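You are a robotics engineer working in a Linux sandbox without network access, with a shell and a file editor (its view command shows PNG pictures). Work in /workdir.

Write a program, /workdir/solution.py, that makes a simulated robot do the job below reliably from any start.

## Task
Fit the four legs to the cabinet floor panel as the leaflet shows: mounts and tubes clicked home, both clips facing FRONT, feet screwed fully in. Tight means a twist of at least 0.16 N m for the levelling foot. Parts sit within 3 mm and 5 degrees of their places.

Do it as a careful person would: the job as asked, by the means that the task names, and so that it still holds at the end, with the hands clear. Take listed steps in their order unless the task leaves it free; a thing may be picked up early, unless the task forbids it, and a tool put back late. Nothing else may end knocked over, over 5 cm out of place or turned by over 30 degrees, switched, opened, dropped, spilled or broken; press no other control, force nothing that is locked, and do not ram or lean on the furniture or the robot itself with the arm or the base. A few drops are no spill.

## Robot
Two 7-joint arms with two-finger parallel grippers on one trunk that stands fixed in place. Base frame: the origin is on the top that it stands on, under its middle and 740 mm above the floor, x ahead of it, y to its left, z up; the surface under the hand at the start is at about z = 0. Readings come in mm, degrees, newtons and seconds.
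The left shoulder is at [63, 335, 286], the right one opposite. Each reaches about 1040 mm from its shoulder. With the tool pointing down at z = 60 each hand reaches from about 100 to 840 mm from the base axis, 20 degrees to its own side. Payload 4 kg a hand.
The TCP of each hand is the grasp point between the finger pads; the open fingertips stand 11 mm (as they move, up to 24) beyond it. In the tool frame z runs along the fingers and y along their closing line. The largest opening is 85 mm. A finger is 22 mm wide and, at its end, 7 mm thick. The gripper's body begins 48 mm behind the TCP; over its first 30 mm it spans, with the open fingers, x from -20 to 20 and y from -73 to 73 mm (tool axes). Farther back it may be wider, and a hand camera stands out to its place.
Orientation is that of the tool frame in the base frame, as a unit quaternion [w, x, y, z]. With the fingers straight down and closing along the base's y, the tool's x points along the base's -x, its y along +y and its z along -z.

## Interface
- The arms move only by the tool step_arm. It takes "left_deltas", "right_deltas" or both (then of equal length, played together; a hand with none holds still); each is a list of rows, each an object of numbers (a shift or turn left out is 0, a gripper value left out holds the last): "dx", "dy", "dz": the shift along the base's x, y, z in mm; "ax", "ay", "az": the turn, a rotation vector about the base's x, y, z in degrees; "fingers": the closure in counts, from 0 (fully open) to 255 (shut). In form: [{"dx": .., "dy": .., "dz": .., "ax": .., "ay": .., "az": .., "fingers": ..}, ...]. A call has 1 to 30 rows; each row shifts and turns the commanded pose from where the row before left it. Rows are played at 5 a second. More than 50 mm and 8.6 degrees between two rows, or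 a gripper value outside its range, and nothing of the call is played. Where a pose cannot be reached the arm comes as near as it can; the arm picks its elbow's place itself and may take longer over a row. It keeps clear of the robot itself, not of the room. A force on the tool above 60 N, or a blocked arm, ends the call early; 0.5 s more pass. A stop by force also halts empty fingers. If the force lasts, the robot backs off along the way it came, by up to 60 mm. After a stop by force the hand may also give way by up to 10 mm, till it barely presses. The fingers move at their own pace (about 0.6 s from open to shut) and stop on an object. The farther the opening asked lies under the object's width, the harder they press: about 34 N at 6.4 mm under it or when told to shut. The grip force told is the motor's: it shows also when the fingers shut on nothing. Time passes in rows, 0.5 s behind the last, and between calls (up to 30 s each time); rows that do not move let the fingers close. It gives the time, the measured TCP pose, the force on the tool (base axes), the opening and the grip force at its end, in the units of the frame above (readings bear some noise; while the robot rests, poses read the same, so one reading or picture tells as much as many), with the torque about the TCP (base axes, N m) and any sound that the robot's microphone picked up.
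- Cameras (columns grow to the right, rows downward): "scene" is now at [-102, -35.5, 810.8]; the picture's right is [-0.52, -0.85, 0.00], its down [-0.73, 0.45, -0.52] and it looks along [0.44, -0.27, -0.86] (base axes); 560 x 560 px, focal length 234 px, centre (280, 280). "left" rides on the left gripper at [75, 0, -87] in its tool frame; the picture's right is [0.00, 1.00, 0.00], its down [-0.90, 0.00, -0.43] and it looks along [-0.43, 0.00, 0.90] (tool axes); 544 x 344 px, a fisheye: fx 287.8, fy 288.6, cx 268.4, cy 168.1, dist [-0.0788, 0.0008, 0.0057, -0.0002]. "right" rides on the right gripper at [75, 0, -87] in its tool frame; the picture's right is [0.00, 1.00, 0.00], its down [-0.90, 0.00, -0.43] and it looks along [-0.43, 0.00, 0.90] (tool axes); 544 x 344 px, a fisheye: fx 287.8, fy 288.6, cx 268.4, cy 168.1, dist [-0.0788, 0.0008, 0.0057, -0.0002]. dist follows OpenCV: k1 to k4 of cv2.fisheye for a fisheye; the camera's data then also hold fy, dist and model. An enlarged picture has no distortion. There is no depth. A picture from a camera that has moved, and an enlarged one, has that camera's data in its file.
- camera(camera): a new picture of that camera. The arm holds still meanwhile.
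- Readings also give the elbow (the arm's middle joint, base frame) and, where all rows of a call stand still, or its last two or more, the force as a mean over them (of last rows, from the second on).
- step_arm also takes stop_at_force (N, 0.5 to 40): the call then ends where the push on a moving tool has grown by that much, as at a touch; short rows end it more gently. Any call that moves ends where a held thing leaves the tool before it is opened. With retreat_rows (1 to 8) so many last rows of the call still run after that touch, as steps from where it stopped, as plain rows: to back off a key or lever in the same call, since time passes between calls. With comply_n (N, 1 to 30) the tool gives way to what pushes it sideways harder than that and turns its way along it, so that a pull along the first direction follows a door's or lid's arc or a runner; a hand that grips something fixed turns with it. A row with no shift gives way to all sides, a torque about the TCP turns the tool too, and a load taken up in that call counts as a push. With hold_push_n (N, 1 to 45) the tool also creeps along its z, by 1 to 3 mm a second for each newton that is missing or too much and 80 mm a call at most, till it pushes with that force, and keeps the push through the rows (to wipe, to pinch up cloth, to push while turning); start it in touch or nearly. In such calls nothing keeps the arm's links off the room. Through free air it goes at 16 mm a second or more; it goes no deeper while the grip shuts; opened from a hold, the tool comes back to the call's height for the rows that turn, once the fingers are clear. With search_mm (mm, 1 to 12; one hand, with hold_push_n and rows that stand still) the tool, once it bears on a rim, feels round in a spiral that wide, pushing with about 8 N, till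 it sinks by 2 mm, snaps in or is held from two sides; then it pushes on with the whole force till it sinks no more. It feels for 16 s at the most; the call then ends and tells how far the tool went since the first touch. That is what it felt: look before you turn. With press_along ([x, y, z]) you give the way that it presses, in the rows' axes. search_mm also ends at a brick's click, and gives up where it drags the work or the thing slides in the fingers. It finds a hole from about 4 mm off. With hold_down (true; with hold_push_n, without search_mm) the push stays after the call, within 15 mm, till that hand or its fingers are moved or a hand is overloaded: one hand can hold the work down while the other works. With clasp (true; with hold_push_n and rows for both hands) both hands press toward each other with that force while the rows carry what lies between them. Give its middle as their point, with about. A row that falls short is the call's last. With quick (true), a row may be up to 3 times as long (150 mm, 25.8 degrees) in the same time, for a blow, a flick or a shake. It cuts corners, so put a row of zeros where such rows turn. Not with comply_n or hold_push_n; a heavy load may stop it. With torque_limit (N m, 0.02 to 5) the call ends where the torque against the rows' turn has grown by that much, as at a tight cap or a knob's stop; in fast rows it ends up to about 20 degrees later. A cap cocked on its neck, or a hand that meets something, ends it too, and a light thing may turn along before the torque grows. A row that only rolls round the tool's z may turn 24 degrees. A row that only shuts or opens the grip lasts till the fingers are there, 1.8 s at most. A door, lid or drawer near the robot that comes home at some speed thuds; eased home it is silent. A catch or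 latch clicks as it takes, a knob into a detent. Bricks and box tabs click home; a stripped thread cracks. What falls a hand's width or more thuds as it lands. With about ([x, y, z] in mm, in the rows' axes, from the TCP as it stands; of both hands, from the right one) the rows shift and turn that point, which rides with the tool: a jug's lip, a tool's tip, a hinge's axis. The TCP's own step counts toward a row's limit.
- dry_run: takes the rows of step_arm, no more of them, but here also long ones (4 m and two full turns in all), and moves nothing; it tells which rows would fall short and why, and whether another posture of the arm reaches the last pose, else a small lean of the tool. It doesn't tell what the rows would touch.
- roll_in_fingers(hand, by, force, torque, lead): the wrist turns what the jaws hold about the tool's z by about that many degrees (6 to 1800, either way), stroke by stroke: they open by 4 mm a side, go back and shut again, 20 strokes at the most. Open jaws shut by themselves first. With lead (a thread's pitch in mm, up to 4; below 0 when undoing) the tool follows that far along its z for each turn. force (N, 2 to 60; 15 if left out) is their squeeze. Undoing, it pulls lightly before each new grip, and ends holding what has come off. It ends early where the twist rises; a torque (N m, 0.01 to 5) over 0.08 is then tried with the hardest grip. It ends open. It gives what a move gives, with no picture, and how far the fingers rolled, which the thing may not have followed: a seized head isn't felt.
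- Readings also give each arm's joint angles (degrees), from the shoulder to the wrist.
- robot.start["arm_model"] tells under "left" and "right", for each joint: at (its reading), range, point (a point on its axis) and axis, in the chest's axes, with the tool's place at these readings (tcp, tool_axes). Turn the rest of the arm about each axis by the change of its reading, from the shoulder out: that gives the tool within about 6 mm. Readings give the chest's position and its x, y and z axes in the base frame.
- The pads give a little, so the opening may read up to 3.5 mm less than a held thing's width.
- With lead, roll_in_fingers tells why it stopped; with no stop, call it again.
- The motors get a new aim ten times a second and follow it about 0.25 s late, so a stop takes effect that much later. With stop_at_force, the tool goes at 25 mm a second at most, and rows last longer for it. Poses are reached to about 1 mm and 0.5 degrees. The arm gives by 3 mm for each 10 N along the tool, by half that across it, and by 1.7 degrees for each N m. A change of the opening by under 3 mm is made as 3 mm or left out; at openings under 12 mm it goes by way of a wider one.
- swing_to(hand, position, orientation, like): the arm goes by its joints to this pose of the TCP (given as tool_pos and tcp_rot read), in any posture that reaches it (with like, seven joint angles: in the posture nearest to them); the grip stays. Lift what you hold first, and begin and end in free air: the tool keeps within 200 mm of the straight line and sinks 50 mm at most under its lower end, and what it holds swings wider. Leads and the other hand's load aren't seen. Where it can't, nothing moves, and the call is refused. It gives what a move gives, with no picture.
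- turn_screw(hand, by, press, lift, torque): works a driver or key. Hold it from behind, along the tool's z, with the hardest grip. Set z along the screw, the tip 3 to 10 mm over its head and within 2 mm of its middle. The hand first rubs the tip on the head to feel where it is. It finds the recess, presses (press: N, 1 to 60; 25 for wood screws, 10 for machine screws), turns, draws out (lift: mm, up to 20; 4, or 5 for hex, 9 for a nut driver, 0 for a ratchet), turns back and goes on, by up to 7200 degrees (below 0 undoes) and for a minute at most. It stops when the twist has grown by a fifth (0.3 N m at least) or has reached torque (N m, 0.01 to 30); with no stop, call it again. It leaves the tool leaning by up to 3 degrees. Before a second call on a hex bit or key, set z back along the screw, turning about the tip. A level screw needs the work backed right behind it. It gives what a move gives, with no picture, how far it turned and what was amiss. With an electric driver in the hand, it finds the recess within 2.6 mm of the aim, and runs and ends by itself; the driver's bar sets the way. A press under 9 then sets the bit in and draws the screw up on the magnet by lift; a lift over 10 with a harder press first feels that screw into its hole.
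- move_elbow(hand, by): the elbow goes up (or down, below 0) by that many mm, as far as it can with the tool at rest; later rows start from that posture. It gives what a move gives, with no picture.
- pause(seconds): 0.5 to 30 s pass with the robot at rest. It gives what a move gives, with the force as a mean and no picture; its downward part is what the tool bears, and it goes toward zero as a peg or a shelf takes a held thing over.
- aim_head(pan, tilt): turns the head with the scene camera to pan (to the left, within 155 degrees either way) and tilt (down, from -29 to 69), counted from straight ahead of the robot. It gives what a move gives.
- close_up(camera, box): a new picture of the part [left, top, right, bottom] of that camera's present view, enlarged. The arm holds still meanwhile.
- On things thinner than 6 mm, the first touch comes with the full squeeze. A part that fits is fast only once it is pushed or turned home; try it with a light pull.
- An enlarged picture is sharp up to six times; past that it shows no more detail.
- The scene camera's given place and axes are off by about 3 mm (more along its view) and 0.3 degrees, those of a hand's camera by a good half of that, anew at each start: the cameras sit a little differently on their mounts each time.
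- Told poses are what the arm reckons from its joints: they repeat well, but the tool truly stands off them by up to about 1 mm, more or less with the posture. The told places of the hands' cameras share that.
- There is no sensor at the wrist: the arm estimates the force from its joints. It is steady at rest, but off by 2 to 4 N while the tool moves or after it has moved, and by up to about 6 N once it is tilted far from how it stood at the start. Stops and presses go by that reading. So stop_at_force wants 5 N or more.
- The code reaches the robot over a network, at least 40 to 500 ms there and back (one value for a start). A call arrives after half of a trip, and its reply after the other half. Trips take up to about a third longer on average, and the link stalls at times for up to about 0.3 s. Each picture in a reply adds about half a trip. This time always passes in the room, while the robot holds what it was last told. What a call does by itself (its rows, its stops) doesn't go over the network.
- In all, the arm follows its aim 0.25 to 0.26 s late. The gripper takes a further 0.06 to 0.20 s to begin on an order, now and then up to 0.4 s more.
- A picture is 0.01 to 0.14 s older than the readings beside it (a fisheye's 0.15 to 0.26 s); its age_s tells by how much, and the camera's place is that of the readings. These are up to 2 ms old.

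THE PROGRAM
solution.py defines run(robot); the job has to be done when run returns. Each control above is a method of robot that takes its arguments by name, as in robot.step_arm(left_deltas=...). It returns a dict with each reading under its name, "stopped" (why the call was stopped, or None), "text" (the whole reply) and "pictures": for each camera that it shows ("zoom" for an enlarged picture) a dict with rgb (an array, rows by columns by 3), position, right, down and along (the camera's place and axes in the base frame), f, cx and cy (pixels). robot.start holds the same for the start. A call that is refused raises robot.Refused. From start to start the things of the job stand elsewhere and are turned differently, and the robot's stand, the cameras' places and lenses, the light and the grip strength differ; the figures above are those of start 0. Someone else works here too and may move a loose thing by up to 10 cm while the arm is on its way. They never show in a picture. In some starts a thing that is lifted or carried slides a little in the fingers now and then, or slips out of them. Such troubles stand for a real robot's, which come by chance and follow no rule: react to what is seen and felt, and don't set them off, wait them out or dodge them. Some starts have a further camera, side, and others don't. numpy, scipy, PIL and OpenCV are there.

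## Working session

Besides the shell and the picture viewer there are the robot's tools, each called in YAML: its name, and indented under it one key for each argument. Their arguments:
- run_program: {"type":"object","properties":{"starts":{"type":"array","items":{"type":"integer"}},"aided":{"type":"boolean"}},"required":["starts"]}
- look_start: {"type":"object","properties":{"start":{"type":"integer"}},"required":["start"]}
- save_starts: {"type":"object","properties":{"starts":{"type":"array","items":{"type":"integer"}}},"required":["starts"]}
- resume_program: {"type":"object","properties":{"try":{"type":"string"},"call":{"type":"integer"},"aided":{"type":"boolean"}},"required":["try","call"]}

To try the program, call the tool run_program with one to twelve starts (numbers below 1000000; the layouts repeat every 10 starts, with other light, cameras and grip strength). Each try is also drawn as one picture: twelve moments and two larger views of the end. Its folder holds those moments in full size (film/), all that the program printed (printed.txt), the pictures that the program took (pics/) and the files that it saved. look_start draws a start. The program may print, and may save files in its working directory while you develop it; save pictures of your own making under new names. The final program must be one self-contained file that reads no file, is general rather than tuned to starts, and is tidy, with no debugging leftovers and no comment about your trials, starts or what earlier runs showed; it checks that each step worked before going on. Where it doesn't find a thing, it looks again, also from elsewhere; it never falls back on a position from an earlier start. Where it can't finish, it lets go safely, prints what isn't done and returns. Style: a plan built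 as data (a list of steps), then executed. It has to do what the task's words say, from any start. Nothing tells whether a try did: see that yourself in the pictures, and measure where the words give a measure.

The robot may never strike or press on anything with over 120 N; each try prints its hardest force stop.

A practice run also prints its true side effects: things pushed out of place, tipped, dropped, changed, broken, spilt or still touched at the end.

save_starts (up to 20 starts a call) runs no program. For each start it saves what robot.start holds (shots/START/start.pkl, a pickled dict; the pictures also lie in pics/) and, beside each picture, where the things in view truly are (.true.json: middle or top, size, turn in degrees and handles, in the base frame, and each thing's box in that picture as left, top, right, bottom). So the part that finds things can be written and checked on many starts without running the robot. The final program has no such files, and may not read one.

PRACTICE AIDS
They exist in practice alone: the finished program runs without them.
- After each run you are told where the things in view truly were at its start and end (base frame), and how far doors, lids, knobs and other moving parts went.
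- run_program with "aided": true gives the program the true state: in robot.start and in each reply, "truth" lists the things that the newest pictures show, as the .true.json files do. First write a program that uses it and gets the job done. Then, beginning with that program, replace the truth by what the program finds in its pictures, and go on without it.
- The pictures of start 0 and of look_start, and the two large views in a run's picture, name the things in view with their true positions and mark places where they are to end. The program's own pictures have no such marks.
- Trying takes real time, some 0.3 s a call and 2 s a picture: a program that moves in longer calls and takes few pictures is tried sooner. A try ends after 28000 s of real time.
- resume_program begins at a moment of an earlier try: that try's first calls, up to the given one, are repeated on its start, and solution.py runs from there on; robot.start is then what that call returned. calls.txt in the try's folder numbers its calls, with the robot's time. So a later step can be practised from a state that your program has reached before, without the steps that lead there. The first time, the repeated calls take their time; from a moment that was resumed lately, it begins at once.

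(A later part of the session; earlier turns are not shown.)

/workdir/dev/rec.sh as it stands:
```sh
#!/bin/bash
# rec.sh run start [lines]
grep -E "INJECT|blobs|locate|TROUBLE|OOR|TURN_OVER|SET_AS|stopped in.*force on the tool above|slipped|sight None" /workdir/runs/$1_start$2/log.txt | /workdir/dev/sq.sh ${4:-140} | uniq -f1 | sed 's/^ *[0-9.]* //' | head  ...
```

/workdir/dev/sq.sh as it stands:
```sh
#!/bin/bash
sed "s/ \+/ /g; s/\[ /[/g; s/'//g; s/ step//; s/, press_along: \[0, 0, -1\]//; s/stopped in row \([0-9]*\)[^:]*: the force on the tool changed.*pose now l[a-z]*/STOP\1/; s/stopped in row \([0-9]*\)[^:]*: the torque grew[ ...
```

```bash
cd /workdir/runs; grep -B8 -m1 "=====.*back left foot" 042_start13/log.txt | tail -3| ../dev/sq.sh 170; grep -A5 -m1 "=====.*back left foot" 042_start13/log.txt | ../dev/sq.sh 170; echo; grep -A40 "INJECT tube" 042_start14/log.txt | grep -v "=====" | tail -n +7 | head -22| ../dev/sq.sh 170; echo; ../dev/rec.sh 042 15 60 | grep -A12 "INJECT foot"; echo;  grep -A22 "INJECT foot" 042_start17/log.txt | tail -n +6| ../dev/sq.sh 170; echo; ../dev/rec.sh 042 19 60 | grep -A16 "INJECT tube"
```

```text
 711.9 #322 l 1 [243.9 -323.6 76.3 2.1 -9.6 -1.2] F [-1. 0.5 -1. ] T [-0.05, -0.3, 0.14] w 54.0 0 J 77 60 -1 49 11 67 -85 clip(241,-325,62)-88/0 ount(246,-325,28)-90/0 tu
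 714.5 #323 l 9 [243.8 -323.7 195.7 2.1 -9.6 -1.2] F [-1.9 -0.1 0.4] T [-0.16, -0.19, 0.11] w 54.0 0 J 77 56 -1 37 10 83 -81 clip(241,-325,62)-88/0 ount(246,-325,28)-90/0
 714.5 ===== set the back left foot in call 323
 714.5 ===== set the back left foot in call 323
 714.5 choose right [421.9 -564.1 0. -0. -0. -0. ] grasp [-90. -0. 0.] cost 2.9 
 714.5 ===== set the back left foot in call 323
 714.5 choose right [566.6 -541. -0. 0. -0. -0. ] grasp [-75. -0. 0.] cost 2.0 
 714.5 ===== set the back left foot in call 323
 714.5 choose right [96.9 -529.8 8. 0. 0. -0. ] grasp [-75. 22. 0.] cost 5.2 

 424.1 #186 r 7 [346.5 -495.2 287.6 15.2 -15.1 -0. ] F [-0.7 0. -0.7] T [-0.09, -0.11, -0.05] w 85.1 0 J -56 -1 -13 113 -14 60 64 ount(356,-475,28)-89/0
 424.1 blobs tube 282,-577
 426.9 #188 r 6 [281.8 -576.6 187.9 15.2 -15.1 -0. ] F [1.2 0.2 0.4] T [0.02, 0.1, 0.01] w 85.1 0 J -66 10 -5 122 -19 45 90 tube(288,-571,39)-118/68
 432.3 #190 r 21 [254.1 -607. 184.4 -135. -0. 0.4] F [-1.2 0.8 0.2] T [-0.19, -0.21, -0.07] w 85.1 0 J -36 13 22 117 -6 50 -72 
 432.3 locate tube [282.4 -577.4 28. ] -> [280.7 -583.3 44.8] lean 67 s 0.60 6s tube(288,-571,39)-118/68
 432.3 choose right [306.8 -534.4 21.8 -29.9 4.3 67.4] grasp [-90. -0. 0.] cost 113.6 
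 432.3 TURN_OVER 
 438.6 #192 r 1 [254. -607.1 184.4 -134.9 0. 0.3] F [-1.3 0.9 0.3] T [-0.21, -0.22, -0.07] w 56.3 0 J -36 13 22 117 -6 50 -72 
 444.9 #193 r 28 [285.6 -567.3 114. 65.4 0.2 -9.7] F [-0.5 1. 1. ] T [-0.25, -0.12, -0.03] w 56.3 0 J -69 18 -22 132 8 22 105 tube(288,-571,39)-118/68
 444.9 sight [307.6 -534.4 22.1 -30. 4.3 67.4] d [0.8 0. 0.3 0. -0. -0.1] s 0.63 n 144
 446.8 #195 r 2 [286.9 -567.7 104.8 65.8 0.8 -9.6] F [-1.2 0.8 1.2] T [-0.18, -0.18, -0.01] w 56.3 0 J -66 19 -20 133 10 19 103 tube(288,-571,39)-118/68
 449.8 #196 r 11 {stop_at_f: 12} [286.9 -567.2 55. 65.9 0.2 -9.7] F [-0.1 0.4 0.4] T [-0.17, -0.02, -0.09] w 56.3 0 J -60 27 -13 136 15 8 100 tube(288,-571,39)-118/68
 451.2 #197 r 1 [287. -567.3 55.1 65.9 0.2 -9.7] F [-0.1 0.4 0.5] T [-0.15, -0.02, -0.1] w 33.3 41 J -60 27 -13 136 15 8 100 tube(288,-571,39)-117/68
 453.4 #198 r 7 [287.2 -567.7 95.2 65.9 0.2 -9.7] F [0. -0.7 -0.4] T [-0.05, -0.07, 0.0] w 33.6 41 J -67 21 -20 133 12 17 102 tube(289,-572,76)-124/66
 453.4 LAY_DOWN 
 453.4 lay_down TROUBLE no free way for the right hand 
 453.4 turn_over TROUBLE no free way for the right hand 
 453.4 SET_ASIDE 
 453.4 LAY_DOWN 
 453.4 lay_down TROUBLE no free way for the right hand 
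 453.4 set_aside TROUBLE no free way for the right hand 
 453.4 SET_ASIDE 

INJECT foot way [260.3 -314.7 173. ]
blobs foot 4,-55c
blobs foot 168,-538c
blobs foot 475,-706c
blobs foot 465,380c 520,413c
blobs foot 90,-385c 39,-296c
blobs foot 335,-492c -96,-95 632,-531 483,-766 75,275c -25,402 6,458
#371 move l 0 {hand: left, by: 42.48} [-134.4 -83.5 185.3 165.1 -0.2 0. ] F [0.9 -1. -0.9] T [0.26, -0.1, 0.08] w 85.2 0 J 81 38 -55 
locate foot [-96.5 -96. 28. ] -> [-55.5 -56.6 72.3] lean 42 s 0.00 1s 
locate foot [632.6 -531.4 28. ] -> [671.5 -576.2 25.9] lean 81 s 0.00 3s 
locate foot [483.8 -766.2 28. ] -> [440.9 -804.5 72.5] lean 44 s 0.00 4s 
locate foot [-25.6 402.3 28. ] -> [-60.7 442.4 69.6] lean 49 s 0.00 2s 
locate foot [6.9 458.2 28. ] -> [-33.1 418.2 25.5] lean 87 s 0.00 1s 

 654.9 #339 r 14 [244.4 -235.7 306.7 105.3 -14.7 -0. ] F [0.7 -0.7 -0.4] T [0.2, 0.16, -0.03] w 85.2 0 J -4 -13 -6 119 -16 77 107 clip(241,-236,62)-89/0 ount(246,-236,28)
 659.9 #341 r 21 [274.8 -265.5 301.4 -45.4 -0.1 0.1] F [0.9 -0.8 0. ] T [0.17, 0.23, -0.1] w 85.2 0 J -36 -14 -39 116 -9 74 -45 clip(241,-236,62)-89/0 ount(246,-236,28)91
 659.9 locate foot [245.2 -235.9 146. ] -> [242.1 -227. 117.8] lean 81 s 0.00 9s clip(241,-236,62)-89/0 ount(246,-236,28)91/0 tube(246,-236,73)-89/0
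 659.9 LOOK_ROUND foot 
 668.6 #343 r 21 [248.4 -212.8 286.1 105.3 -15. -0.5] F [0.9 -0.1 -0.1] T [0.2, 0.18, 0.01] w 85.2 0 J -1 -11 -9 122 -17 71 103 clip(241,-236,62)-89/0 ount(246,-236,28)91
 668.6 blobs foot 36,-323c 16,-48c -47,-361
 672.5 #345 r 12 [-78.3 -253.1 141.6 104.7 29.9 -0.2] F [0.2 -0.1 -0.2] T [0.06, 0.12, 0.03] w 85.2 0 J -1 -43 -98 130 -34 80 34 
 675.1 #346 move r 0 {hand: right, by: 98.51} [-78.4 -252.6 141.5 104.7 29.9 -0.1] F [0.9 0.2 0.1] T [0.0, 0.19, -0.21] w 85.2 0 J -33 -20 -151 131 -17 61 1 
 675.1 locate foot [-47.9 -362. 28. ] -> [-86.3 -401.8 58. ] lean 116 s 0.00 1s 
 675.1 look_round TROUBLE no free way for the right hand 
 675.1 ===== set the front left foot in call 347
 675.1 choose right [56.4 -563.4 8. -0. -0. -0. ] grasp [-90. 14. 0.] cost 2.7 
 675.1 ===== set the front left foot in call 347
 675.1 choose right [56.4 -563.4 8. -0. -0. -0. ] grasp [-90. 14. 0.] cost 2.7 
 675.1 ===== set the front left foot in call 347
 675.1 choose right [56.4 -563.4 8. -0. -0. -0. ] grasp [-90. 14. 0.] cost 2.7 
 675.1 ===== set the front left foot in call 347
 675.1 choose right [56.4 -563.4 8. -0. -0. -0. ] grasp [-90. 14. 0.] cost 2.7 

INJECT tube way [357.6 -633.7 201.4]
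blobs tube 286,-660c 484,-793 657,-803c 649,-913c
locate tube [484.2 -793.4 28. ] -> [486.6 -772.2 41.7] lean 163 s 0.00 4s foot(495,-775,22)-43/0
blobs tube 283,-660c 514,-874 372,-922c 73,-354c
locate tube [514.7 -874.8 28. ] -> [484.9 -832.7 65.2] lean 159 s 0.00 4s 
blobs tube 383,-557 427,-713c 23,-636c 104,-368c 48,-321c 349,0c 284,20c 215,40c
locate tube [383.6 -557.6 28. ] -> [353.3 -596.8 62.4] lean 153 s 0.00 4s ount(356,-575,28)-90/0
blobs tube 104,-370c 50,-321c 441,43c 439,143c 615,198c 686,258
blobs tube 383,-556 23,-637c 106,-368c 276,-1210 49,-1139c 74,-1272 367,-1371
blobs tube 288,-659c -158,-787c
blobs tube 283,-656c -137,-180 32,-26c
locate tube [-137.4 -180.2 28. ] -> [-180.4 -137. 69.1] lean 134 s 0.00 5s 
blobs tube 16,-898 287,-1245 344,-1269 393,-1296 373,-1326 1028,-919 310,-1420 -32,92c
locate tube [16.5 -898.6 28. ] -> [44.4 -940.9 89.4] lean 25 s 0.00 4s 
blobs tube 282,-661c 325,-269 4,-863 405,-1163c 290,-1185 263,-1267 358,-1278 257,-1389
blobs tube 287,-665c 444,-654 58,-297c -152,-915 417,128c 455,242 77,259 -349,-1281
blobs tube 60,-313c 696,-253 697,-141 281,8c 348,15c 212,2c 145,2c 442,38c
```

```bash
cd /workdir/dev; ls; wc -l src/*; cat build.sh; cat src/a_geom.py src/b_models.py
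```

```text
base.py
build.sh
lg.sh
lib.py
mont.py
old
ov.sh
rec.sh
sq.sh
src
src_041
t1.py
t10.py
t11.py
t12.py
t13.py
t14.py
t15.py
t2.py
t20.py
t21.py
t3.py
t30.py
t31.py
t32.py
t33.py
t34.py
t35.py
t36.py
t37.py
t4.py
t5.py
t6.py
t7.py
t8.py
t9.py
util.py
x_drop.py
x_e1.py
x_e2.py
x_e3.py
x_e4.py
x_e5.py
x_e6.py
x_e7.py
x_log.py
x_model.py
x_res.py
x_survey.py
  121 src/a_geom.py
  290 src/b_models.py
  380 src/c_vision.py
  266 src/d_arm.py
  149 src/e_world.py
  579 src/f_job.py
 1785 total
#!/bin/bash
# build.sh [extra.py ...]: concatenates the sources and extras into solution.py
cd /workdir/dev
cat src/[a-y]_*.py "$@" > /workdir/solution.py
python3 -m py_compile /workdir/solution.py && wc -l /workdir/solution.py
"""Fits four legs to the cabinet floor panel: mounts, tubes, two clips, feet.

Lengths are mm and angles degrees; poses are 4 x 4 matrices in the base frame.
"""
from contextlib import suppress
from functools import lru_cache
from itertools import chain, product
from operator import itemgetter

import cv2
import numpy as np
from scipy.optimize import least_squares, linear_sum_assignment
from scipy.spatial.transform import Rotation

# ---------------------------------------------------------------- geometry

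UP = np.array([0.0, 0.0, 1.0])
FINGERS_DOWN = np.diag([1.0, -1.0, -1.0, 1.0])
FIRST, SECOND = itemgetter(0), itemgetter(1)


def frame(place=(0, 0, 0), yaw=0.0, pitch=0.0, roll=0.0):
    """Pose (or stack of poses) from a place and turns about z, y and x."""
    place = np.asarray(place, float)
    x, y, z, a, b, c = np.broadcast_arrays(place[..., 0], place[..., 1], place[..., 2],
                                           np.radians(yaw), np.radians(pitch), np.radians(roll))
    ca, sa, cb, sb, cc, sc = np.cos(a), np.sin(a), np.cos(b), np.sin(b), np.cos(c), np.sin(c)
    zero = np.zeros_like(x)
    rows = [[ca * cb, ca * sb * sc - sa * cc, ca * sb * cc + sa * sc, x],
            [sa * cb, sa * sb * sc + ca * cc, sa * sb * cc - ca * sc, y],
            [-sb, cb * sc, cb * cc, z],
            [zero, zero, zero, zero + 1]]
    return np.moveaxis(np.array(rows), (0, 1), (-2, -1))


def tool(place, yaw, tilt=0.0, roll=0.0):
    """Tool pose whose camera side heads to yaw and whose wrist leans that way by tilt."""
    return frame(place, yaw, tilt, roll) @ FINGERS_DOWN


def angles(pose):
    """Yaw, pitch and roll of a pose."""
    return np.degrees(np.stack([np.arctan2(pose[..., 1, 0], pose[..., 0, 0]),
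                                np.arcsin(np.clip(-pose[..., 2, 0], -1, 1)),
                                np.arctan2(pose[..., 2, 1], pose[..., 2, 2])], -1))


def yaw_of(pose):
    return angles(pose)[..., 0]


def lean_of(pose):
    """Angle between a pose's z and the vertical."""
    return between(pose[..., :3, 2], UP)


def wrap(angle, period=360.0):
    return (angle + period / 2) % period - period / 2


def inverse(pose):
    return np.linalg.inv(pose)


def apply(pose, points):
    """Points of a pose's own frame in the frame that the pose is given in."""
    points = np.asarray(points, float)
    moved = points @ np.swapaxes(pose[..., :3, :3], -1, -2)
    return moved + (pose[..., None, :3, 3] if points.ndim > 1 else pose[..., :3, 3])


def shifted(pose, by):
    return frame(by) @ pose


def raised(pose, height):
    return shifted(pose, (0, 0, height))


def nudge(step):
    """Pose from a shift and a rotation vector."""
    pose = frame(step[:3])
    pose[:3, :3] = Rotation.from_rotvec(step[3:], degrees=True).as_matrix()
    return pose


def difference(start, end):
    """Shift and rotation vector, along the base axes, that lead from one pose to another."""
    turn = Rotation.from_matrix(end[..., :3, :3] @ np.swapaxes(start[..., :3, :3], -1, -2))
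    return np.concatenate([end[..., :3, 3] - start[..., :3, 3], turn.as_rotvec(degrees=True)], -1)


def apart(a, b):
    """Level distance between two poses."""
    return np.linalg.norm(a[..., :2, 3] - b[..., :2, 3], axis=-1)


def unit(vectors):
    return vectors / np.maximum(np.linalg.norm(vectors, axis=-1, keepdims=True), 1e-9)


def between(a, b):
    """Angle between two unit vectors."""
    return np.degrees(np.arccos(np.clip(np.sum(a * b, -1), -1, 1)))


def arc(radius, centre=(0, 0), start=0.0, end=360.0, pieces=None):
    pieces = pieces or max(3, int(abs(end - start) / 360 * max(16, 3.2 * radius)))
    turn = np.radians(np.linspace(start, end, pieces + 1))
    return np.c_[np.cos(turn), np.sin(turn)] * radius + centre


def rectangle(x0, x1, y0, y1, corner=0.0):
    """Closed anticlockwise outline."""
    corners = [(x1 - corner, y1 - corner), (x0 + corner, y1 - corner),
               (x0 + corner, y0 + corner), (x1 - corner, y0 + corner)]
    if corner:
        corners = np.vstack([arc(corner, c, 90 * k, 90 * k + 90, 5) for k, c in enumerate(corners)])
    return np.vstack([corners, corners[:1]])


# ---------------------------------------------------------------- shapes of the things

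GREY, WARM, BLUE = range(3)  # picture channels: brightness, wood against grey, white against wood

# The panel's frame lies on its top, amid the holes, with FRONT toward -x.
PANEL_TOP = 19.0
SITES = {"back left": (80, 95), "back right": (80, -95), "front left": (-80, 95), "front right": (-80, -95)}
HOLES = np.array([(x, y + side) for x, y in SITES.values() for side in (-32, 32)], float)
LETTERING = np.array([(x, y, 0) for x in range(-128, -111) for y in range(-42, 43)], float)


class Shape:
    """A thing as the camera knows it: convex solids, which hide, and edges, which show.

    An edge counts where it lies on the outline of the whole; a mark counts wherever its face is
    seen. `sign` tells whether the outer side is the brighter one (0: either).
    """

    def __init__(self, middle=0.0, least=40, channel=WARM, sign=1, spacing=2.0):
        self.middle, self.least = middle * UP, least
        self.channel, self.sign, self.spacing = channel, sign, spacing
        self.solids, self.hulls, self.cones, self.table = [], [], [], np.zeros((0, 16))

    @property
    def corners(self):
        return np.vstack(self.hulls)

    def line(self, start, end, face, side, mark=False, channel=None, sign=None, weight=1.0):
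        start, along = np.asarray(start, float), np.subtract(end, start)
        count = max(1, round(np.linalg.norm(along) / self.spacing))
        rest = np.r_[unit(along), face, side, mark, self.channel if channel is None else channel,
                     self.sign if sign is None else sign, weight]
        points = start + np.outer((np.arange(count) + 0.5) / count, along)
        self.table = np.vstack([self.table, np.c_[points, np.tile(rest, (count, 1))]])

    def rim(self, outline, z, up=1, **kind):
        """Edges round a level face; the outer side lies to the right of the outline's run."""
        for a, b in zip(outline[:-1], outline[1:]):
            side = unit(np.array([b[1] - a[1], a[0] - b[0], 0.0]))
            self.line(np.r_[a, z], np.r_[b, z], up * UP, side, **kind)

    def solid(self, outline, z0, z1, inset=0.3):
        run = np.diff(outline, axis=0)
        sides = unit(np.c_[run[:, 1], -run[:, 0], np.zeros(len(run))])
        planes = np.c_[sides, np.sum(sides[:, :2] * outline[:-1], 1)]
        planes = np.vstack([planes, [0, 0, 1, z1], [0, 0, -1, -z0]])
        self.solids.append(planes - [0, 0, 0, inset])
        self.hulls.append(np.vstack([np.c_[outline, np.full(len(outline), z)] for z in (z0, z1)]))
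        return sides

    def prism(self, outline, z0, z1, weight=1.0):
        sides = self.solid(outline, z0, z1)
        self.rim(outline, z0, -1, weight=weight)
        self.rim(outline, z1, weight=weight)
        if len(sides) == 4:
            for corner, before, after in zip(outline, np.roll(sides, 1, 0), sides):
                self.line(np.r_[corner, z0], np.r_[corner, z1], before, after, weight=weight)

    def cylinder(self, radius, z0, z1, centre=(0, 0), weight=1.0, top=True):
        self.solid(arc(radius, centre, pieces=20), z0, z1, 0.2)
        self.cones.append((centre, radius, z0, z1, weight))
        self.rim(arc(radius, centre), z0, -1, weight=weight)
        if top:
            self.rim(arc(radius, centre), z1, weight=weight)

    def hides(self, eye, points, beyond=False):
        """Which lines of sight run through a solid, ahead of their points or (beyond) anywhere."""
        hidden = np.zeros(len(points), bool)
        for planes in self.solids:
            rate = (points - eye) @ planes[:, :3].T
            reach = (planes[:, 3] - planes[:, :3] @ eye) / np.where(abs(rate) < 1e-9, 1e-9, rate)
            enter = np.where(rate < -1e-9, reach, 0).max(1)
            leave = np.where(rate > -1e-9, reach, np.where(beyond, 9.0, 1.0)[..., None]).min(1)
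            hidden |= enter < leave
        return hidden

    def gap(self, points):
        """How far each point lies outside the solids, at least."""
        return np.min([np.max(points @ planes[:, :3].T - planes[:, 3], -1) for planes in self.solids], 0)

    def edges(self, eye):
        """Edge points seen from the eye: rows of point, tangent, outward, channel, sign, weight."""
        table = self.table
        sight = unit(eye - table[:, :3])
        face, side = np.sum(sight * table[:, 6:9], 1), np.sum(sight * table[:, 9:12], 1)
        mark = table[:, 12] > 0
        outward = table[:, 9:12] + table[:, 6:9] * ~mark[:, None]
        rows = np.c_[table[:, :6], outward, table[:, 13:], mark][np.where(mark, face > 0.15, face * side < 0)]
        for centre, radius, z0, z1, weight in self.cones:
            off = eye[:2] - centre
            if np.hypot(*off) > 1.3 * radius:
                heights = np.arange(z0 + self.spacing / 2, z1, self.spacing)
                for way in (-1, 1):
                    turn = np.arctan2(off[1], off[0]) + way * np.arccos(radius / np.hypot(*off))
                    out = np.array([np.cos(turn), np.sin(turn), 0])
                    points = np.r_[centre, 0] + radius * out + np.outer(heights, UP)
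                    rest = np.r_[UP, out, self.channel, self.sign, weight, 0]
                    rows = np.vstack([rows, np.c_[points, np.tile(rest, (len(points), 1))]])
        return rows[~self.hides(eye, rows[:, :3], rows[:, 12] == 0), :12]


def mount_shape():
    """Origin under the middle of the plate, x along the plate."""
    shape = Shape(12, 100)
    shape.prism(rectangle(-41.8, 41.8, -23.8, 23.8, 9), 0, 4.3)
    shape.cylinder(20.9, 4, 28.5, top=False)
    shape.rim(arc(20.5), 28.5, mark=True, channel=GREY, sign=0, weight=0.5)
    shape.rim(rectangle(-12.55, 12.55, -12.55, 12.55), 28.5, mark=True, channel=GREY, sign=1)
    for x in (-32, 32):
        shape.cylinder(4.8, -11, 0, (x, 0), top=False)
        shape.rim(arc(4.1, (x, 0)), 5.7, mark=True, channel=GREY, sign=-1)
    return shape


def tube_shape(spigot=True, body=1.0):
    """Origin under the spigot, x square to one of its sides; `body` weighs the outline."""
    shape = Shape(60, 80)
    shape.cylinder(16.9, 19.5, 88.8, weight=body)
    shape.rim(arc(11.3), 88.7, mark=True, channel=GREY, sign=1)
    shape.rim(arc(12.3), 89.8, mark=True, channel=GREY, sign=0)
    shape.rim(arc(16), 89.8, mark=True, channel=GREY, sign=0)
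    if spigot:
        outline = rectangle(-11.9, 11.9, -11.9, 11.9, 1.5)
        shape.solid(outline, 0.5, 20)
        for start, end in zip(outline[5:-1:6], outline[6::6]):
            shape.line(np.r_[start, 0.5], np.r_[end, 0.5], -UP, np.r_[unit(start + end), 0], weight=4.0)
        for corner in rectangle(-10.4, 10.4, -10.4, 10.4)[:4]:
            shape.cones.append((corner, 1.5, 0.5, 20, 2.0))
    return shape


def clip_shape(near=True):
    """Origin under the middle of the ring, the plate toward -x; from afar it is just white."""
    shape = Shape(16, 70, BLUE, 0 if near else -1)
    for start in range(30, 330, 30):
        first, last = max(start - 2, 30), min(start + 32, 330)
        piece = np.vstack([arc(21, (0, 0), first, last, 2), arc(17.4, (0, 0), last, first, 1)])
        shape.solid(np.vstack([piece, piece[:1]]), 1.8, 17.4)
    shape.solid(rectangle(-24.5, -19, -8, 8), 1.8, 17.4)
    shape.prism(rectangle(-27.7, -24.6, -20.8, 20.8), 0.2, 27.7)
    ring = np.vstack([arc(21, (0, 0), 203, 330), arc(17.2, (0, 0), 330, 30), arc(21, (0, 0), 30, 157)])
    shape.rim(ring, 17.4, mark=True)
    shape.rim(ring, 1.8, -1, mark=not near)
    for way in (-1, 1) if near else ():
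        out = np.array([np.cos(np.radians(30)), way * np.sin(np.radians(30)), 0])
        for radius, side in ((21, out), (17.2, -out)):
            shape.line(radius * out + 1.8 * UP, radius * out + 17.4 * UP, way * np.cross(out, UP), side)
        for x, face in ((-24, 1), (-28.2, -1)):
            dot = np.c_[np.full(11, x), arc(1.9, (13.8 * way, 20.4), pieces=10)]
            for start, end in zip(dot[:-1], dot[1:]):
                shape.line(start, end, (face, 0, 0), unit(start + end - 2 * dot[:-1].mean(0)), True, GREY, 1, 3.0)
    return shape


def foot_shape():
    """Origin under the stem."""
    shape = Shape(38, 60)
    shape.cylinder(10, 0, 22, weight=0.3, top=False)
    shape.cylinder(17, 22, 32, weight=0.3, top=False)
    shape.cylinder(25.3, 33.2, 43, weight=0.3)
    shape.rim(arc(18), 45, mark=True, channel=GREY, sign=-1, weight=2.0)
    return shape


def holes_shape(centres):
    shape = Shape(0, 10 * len(centres), GREY)
    for centre in centres:
        shape.rim(arc(5.2, centre), 0, mark=True)
    return shape


def leaflet_shape():
    """The leaflet's face; origin in the middle of its lower edge, x toward its back."""
    shape = Shape(0, 80, BLUE, -1, 8.0)
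    corners = np.array([[0, -210, 0], [140, -210, 265], [140, 210, 265], [0, 210, 0.0]])
    face = unit(np.array([-265.0, 0, 140]))
    for start, end in zip(corners, np.roll(corners, -1, 0)):
        shape.line(start, end, face, unit(np.cross(end - start, face)), mark=True)
    shape.solid(rectangle(0, 193, -210, 210), 0, 265)
    shape.solids[0] = np.vstack([shape.solids[0], np.r_[face, -0.3]])
    return shape


def finger_shape(width, margin=0.5):
    """The gripper at an opening, in the tool's frame."""
    shape = Shape()
    for y0, y1, x, z0, z1 in ((0, 8, 11.5, -18, tip_reach(width) + 0.5), (5, 16, 9, -12, 14),
                              (3, 32, 19, -60, -10), (-width, 0, 30, -100, -48)):
        shape.solid(rectangle(-x, x, width / 2 + y0, width / 2 + y1), z0, z1, -margin)
        shape.solid(rectangle(-x, x, -width / 2 - y1, -width / 2 - y0), z0, z1, -margin)
    return shape


def tip_reach(width):
    """How far the fingertips stand beyond the TCP."""
    return np.sqrt(57.15 ** 2 - (width / 2 - 5.2) ** 2) - 32.3


class Grip:
    """A way to pinch a part, given in the part's frame.

    centre: the middle of the pinch; depth: how far under it the fingertips may reach;
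    width, opening: the fingers on the part and round it; jaws: the ways that the hand may face.
    """

    def __init__(self, centre, depth, width, opening, jaws=range(0, 360, 15)):
        self.centre, self.depth, self.width, self.opening = np.array(centre, float), depth, width, opening
        self.jaws = np.array(jaws)

    def narrow(self):
        """The same with little room between fingers and part, for tight places."""
        return Grip(self.centre, self.depth, self.width, self.width + 10, self.jaws)

    def grasp(self, jaw, tilt):
        """The tool's pose in the part's frame."""
        lean = np.radians(np.minimum(np.abs(tilt), 40))
        overlap = np.clip((self.depth - 11 * np.sin(lean)) / np.cos(lean), 6.5, np.where(np.abs(tilt) > 40, 8, 20))
        return tool(self.centre, jaw, tilt) @ frame(np.multiply.outer(overlap - tip_reach(self.width), UP))

    def choices(self, tilts):
        """All jaws with each of the tilts: the jaws, the tilts and the grasps."""
        jaws, tilts = (values.ravel() for values in np.meshgrid(self.jaws, tilts))
        return jaws, tilts, self.grasp(jaws, tilts)


class Kind:
    """A sort of part.

    stands: heights at which it is laid out; step: the turn between the yaws that a search tries;
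    lies: pitch and roll of each way that it can rest; floors: least scores of a scan and of a fit;
    footprint: half sizes, rounding and underside; turns: those about z that leave it as it was;
    grips: the first fits it, all may turn it over; seat: its origin over the panel's top;
    entry: how far it slides in; push: the force that clicks it home; yaw: its turn on the panel.
    """

    def __init__(self, name, count, shape, **traits):
        self.name, self.count, self.shape, self.far_shape, self.standing = name, count, shape, shape, shape
        self.top, self.push, self.yaw, self.step, self.paleness = shape.corners[:, 2].max(), 0, 0.0, 360, 0.21
        self.__dict__.update(traits)
        self.grip = self.grips[0]

    def laid(self, turns):
        """The turns as poses that touch the level z = 0, with the part's middle over the origin."""
        places = -apply(turns, self.shape.middle)
        places[:, 2] = -apply(turns, self.shape.corners)[..., 2].min(1)
        return frame(places) @ turns

    def tumbles(self, step=10):
        """For each way in which it can lie on a level face, its poses at all yaws."""
        return [self.laid(frame(yaw=np.arange(0, 360, step), pitch=pitch, roll=roll)) for pitch, roll in self.lies]

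    def turnings(self):
        """Poses in all ways, some 20 degrees apart, as it may lean on something."""
        tips = np.degrees(np.arccos(np.linspace(-0.99, 0.99, 100)))
        spins = frame(yaw=np.arange(0, 360 / len(self.turns), 22.5))
        return self.laid((frame(yaw=137.5 * np.arange(100), pitch=tips)[:, None] @ spins).reshape(-1, 4, 4))

    def unlike(self, pose, other):
        """The least turn that makes the part at one pose look as at another."""
        return np.linalg.norm(difference(pose @ frame(yaw=np.array(self.turns)), other)[:, 3:], axis=1).min()

    def blindness(self, jaw, tilt):
        """How badly the hand's camera sees the part's turn, or how ill the part sits, in a grasp."""
        jaw = np.radians(jaw)
        if self is TUBE:
            return np.maximum(-tilt, 0) / 2 + abs(np.cos(2 * jaw))
        return {MOUNT: abs(np.cos(jaw)), CLIP: 8 * abs(np.sin(jaw))}.get(self, 0)


MOUNT = Kind("mount", 4, mount_shape(), stands=(19,), step=7.5, floors=(0.68, 0.72),
             lies=((0, 0), (0, 30), (0, 97), (131, 0), (180, 0)), footprint=(33, 15, 9, -11), turns=(0, 180),
             grips=[Grip((0, 0, 19), 12, 41.5, 62), Grip((0, 0, 2), 0, 47.6, 68, (0, 180))],
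             seat=0, entry=11, push=42, yaw=90.0)
TUBE = Kind("tube", 4, tube_shape(), far_shape=tube_shape(False), standing=tube_shape(False, 0.3),
            stands=(10,), floors=(0.66, 0.42), lies=((0, 0), (90, 0), (180, 0)), footprint=(0, 0, 17, 0),
            turns=(0, 90, 180, 270), grips=[Grip((0, 0, 68), 16.5, 34, 56), Grip((0, 0, 42), 0, 34, 56)],
            seat=9, entry=20, push=30)
CLIP = Kind("clip", 2, clip_shape(), far_shape=clip_shape(False), stands=(0,), step=12, floors=(0.58, 0.55),
            lies=((0, 0), (-90, 0), (90, 0), (166, 0), (0, 90), (0, -90)), footprint=(12, 6, 16, 0), turns=(0,),
            grips=[Grip((0, 0, 15), 9, 42, 54, (0, 15, -15, 180, 165, -165)), Grip((-4.7, 0, 10), 0, 46, 62, (90, 270))],
            seat=29, entry=70, yaw=0.7, paleness=0.12)
FOOT = Kind("foot", 4, foot_shape(), stands=(0, 8), floors=(0.78, 0.8), lies=((0, 0), (65, 0), (80, 0), (180, 0)),
            footprint=(0, 0, 26, 30), turns=range(0, 360, 15), grips=[Grip((0, 0, 38), 7.5, 51.5, 68), Grip((0, 0, 9), 0, 20, 45)],
            seat=89, entry=10)
SIDE_GRIP = Grip((0, 0, 59), 0, 34, 56)  # on a tube, between clip and foot
KINDS = (MOUNT, FOOT, CLIP, TUBE)
HOLE_PAIR, LEAFLET = holes_shape([(0, -32), (0, 32)]), leaflet_shape()
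THREAD_PITCH, THREAD_LENGTH = 4.0, 12.0
THREAD_TURN = THREAD_LENGTH / THREAD_PITCH * 360
```

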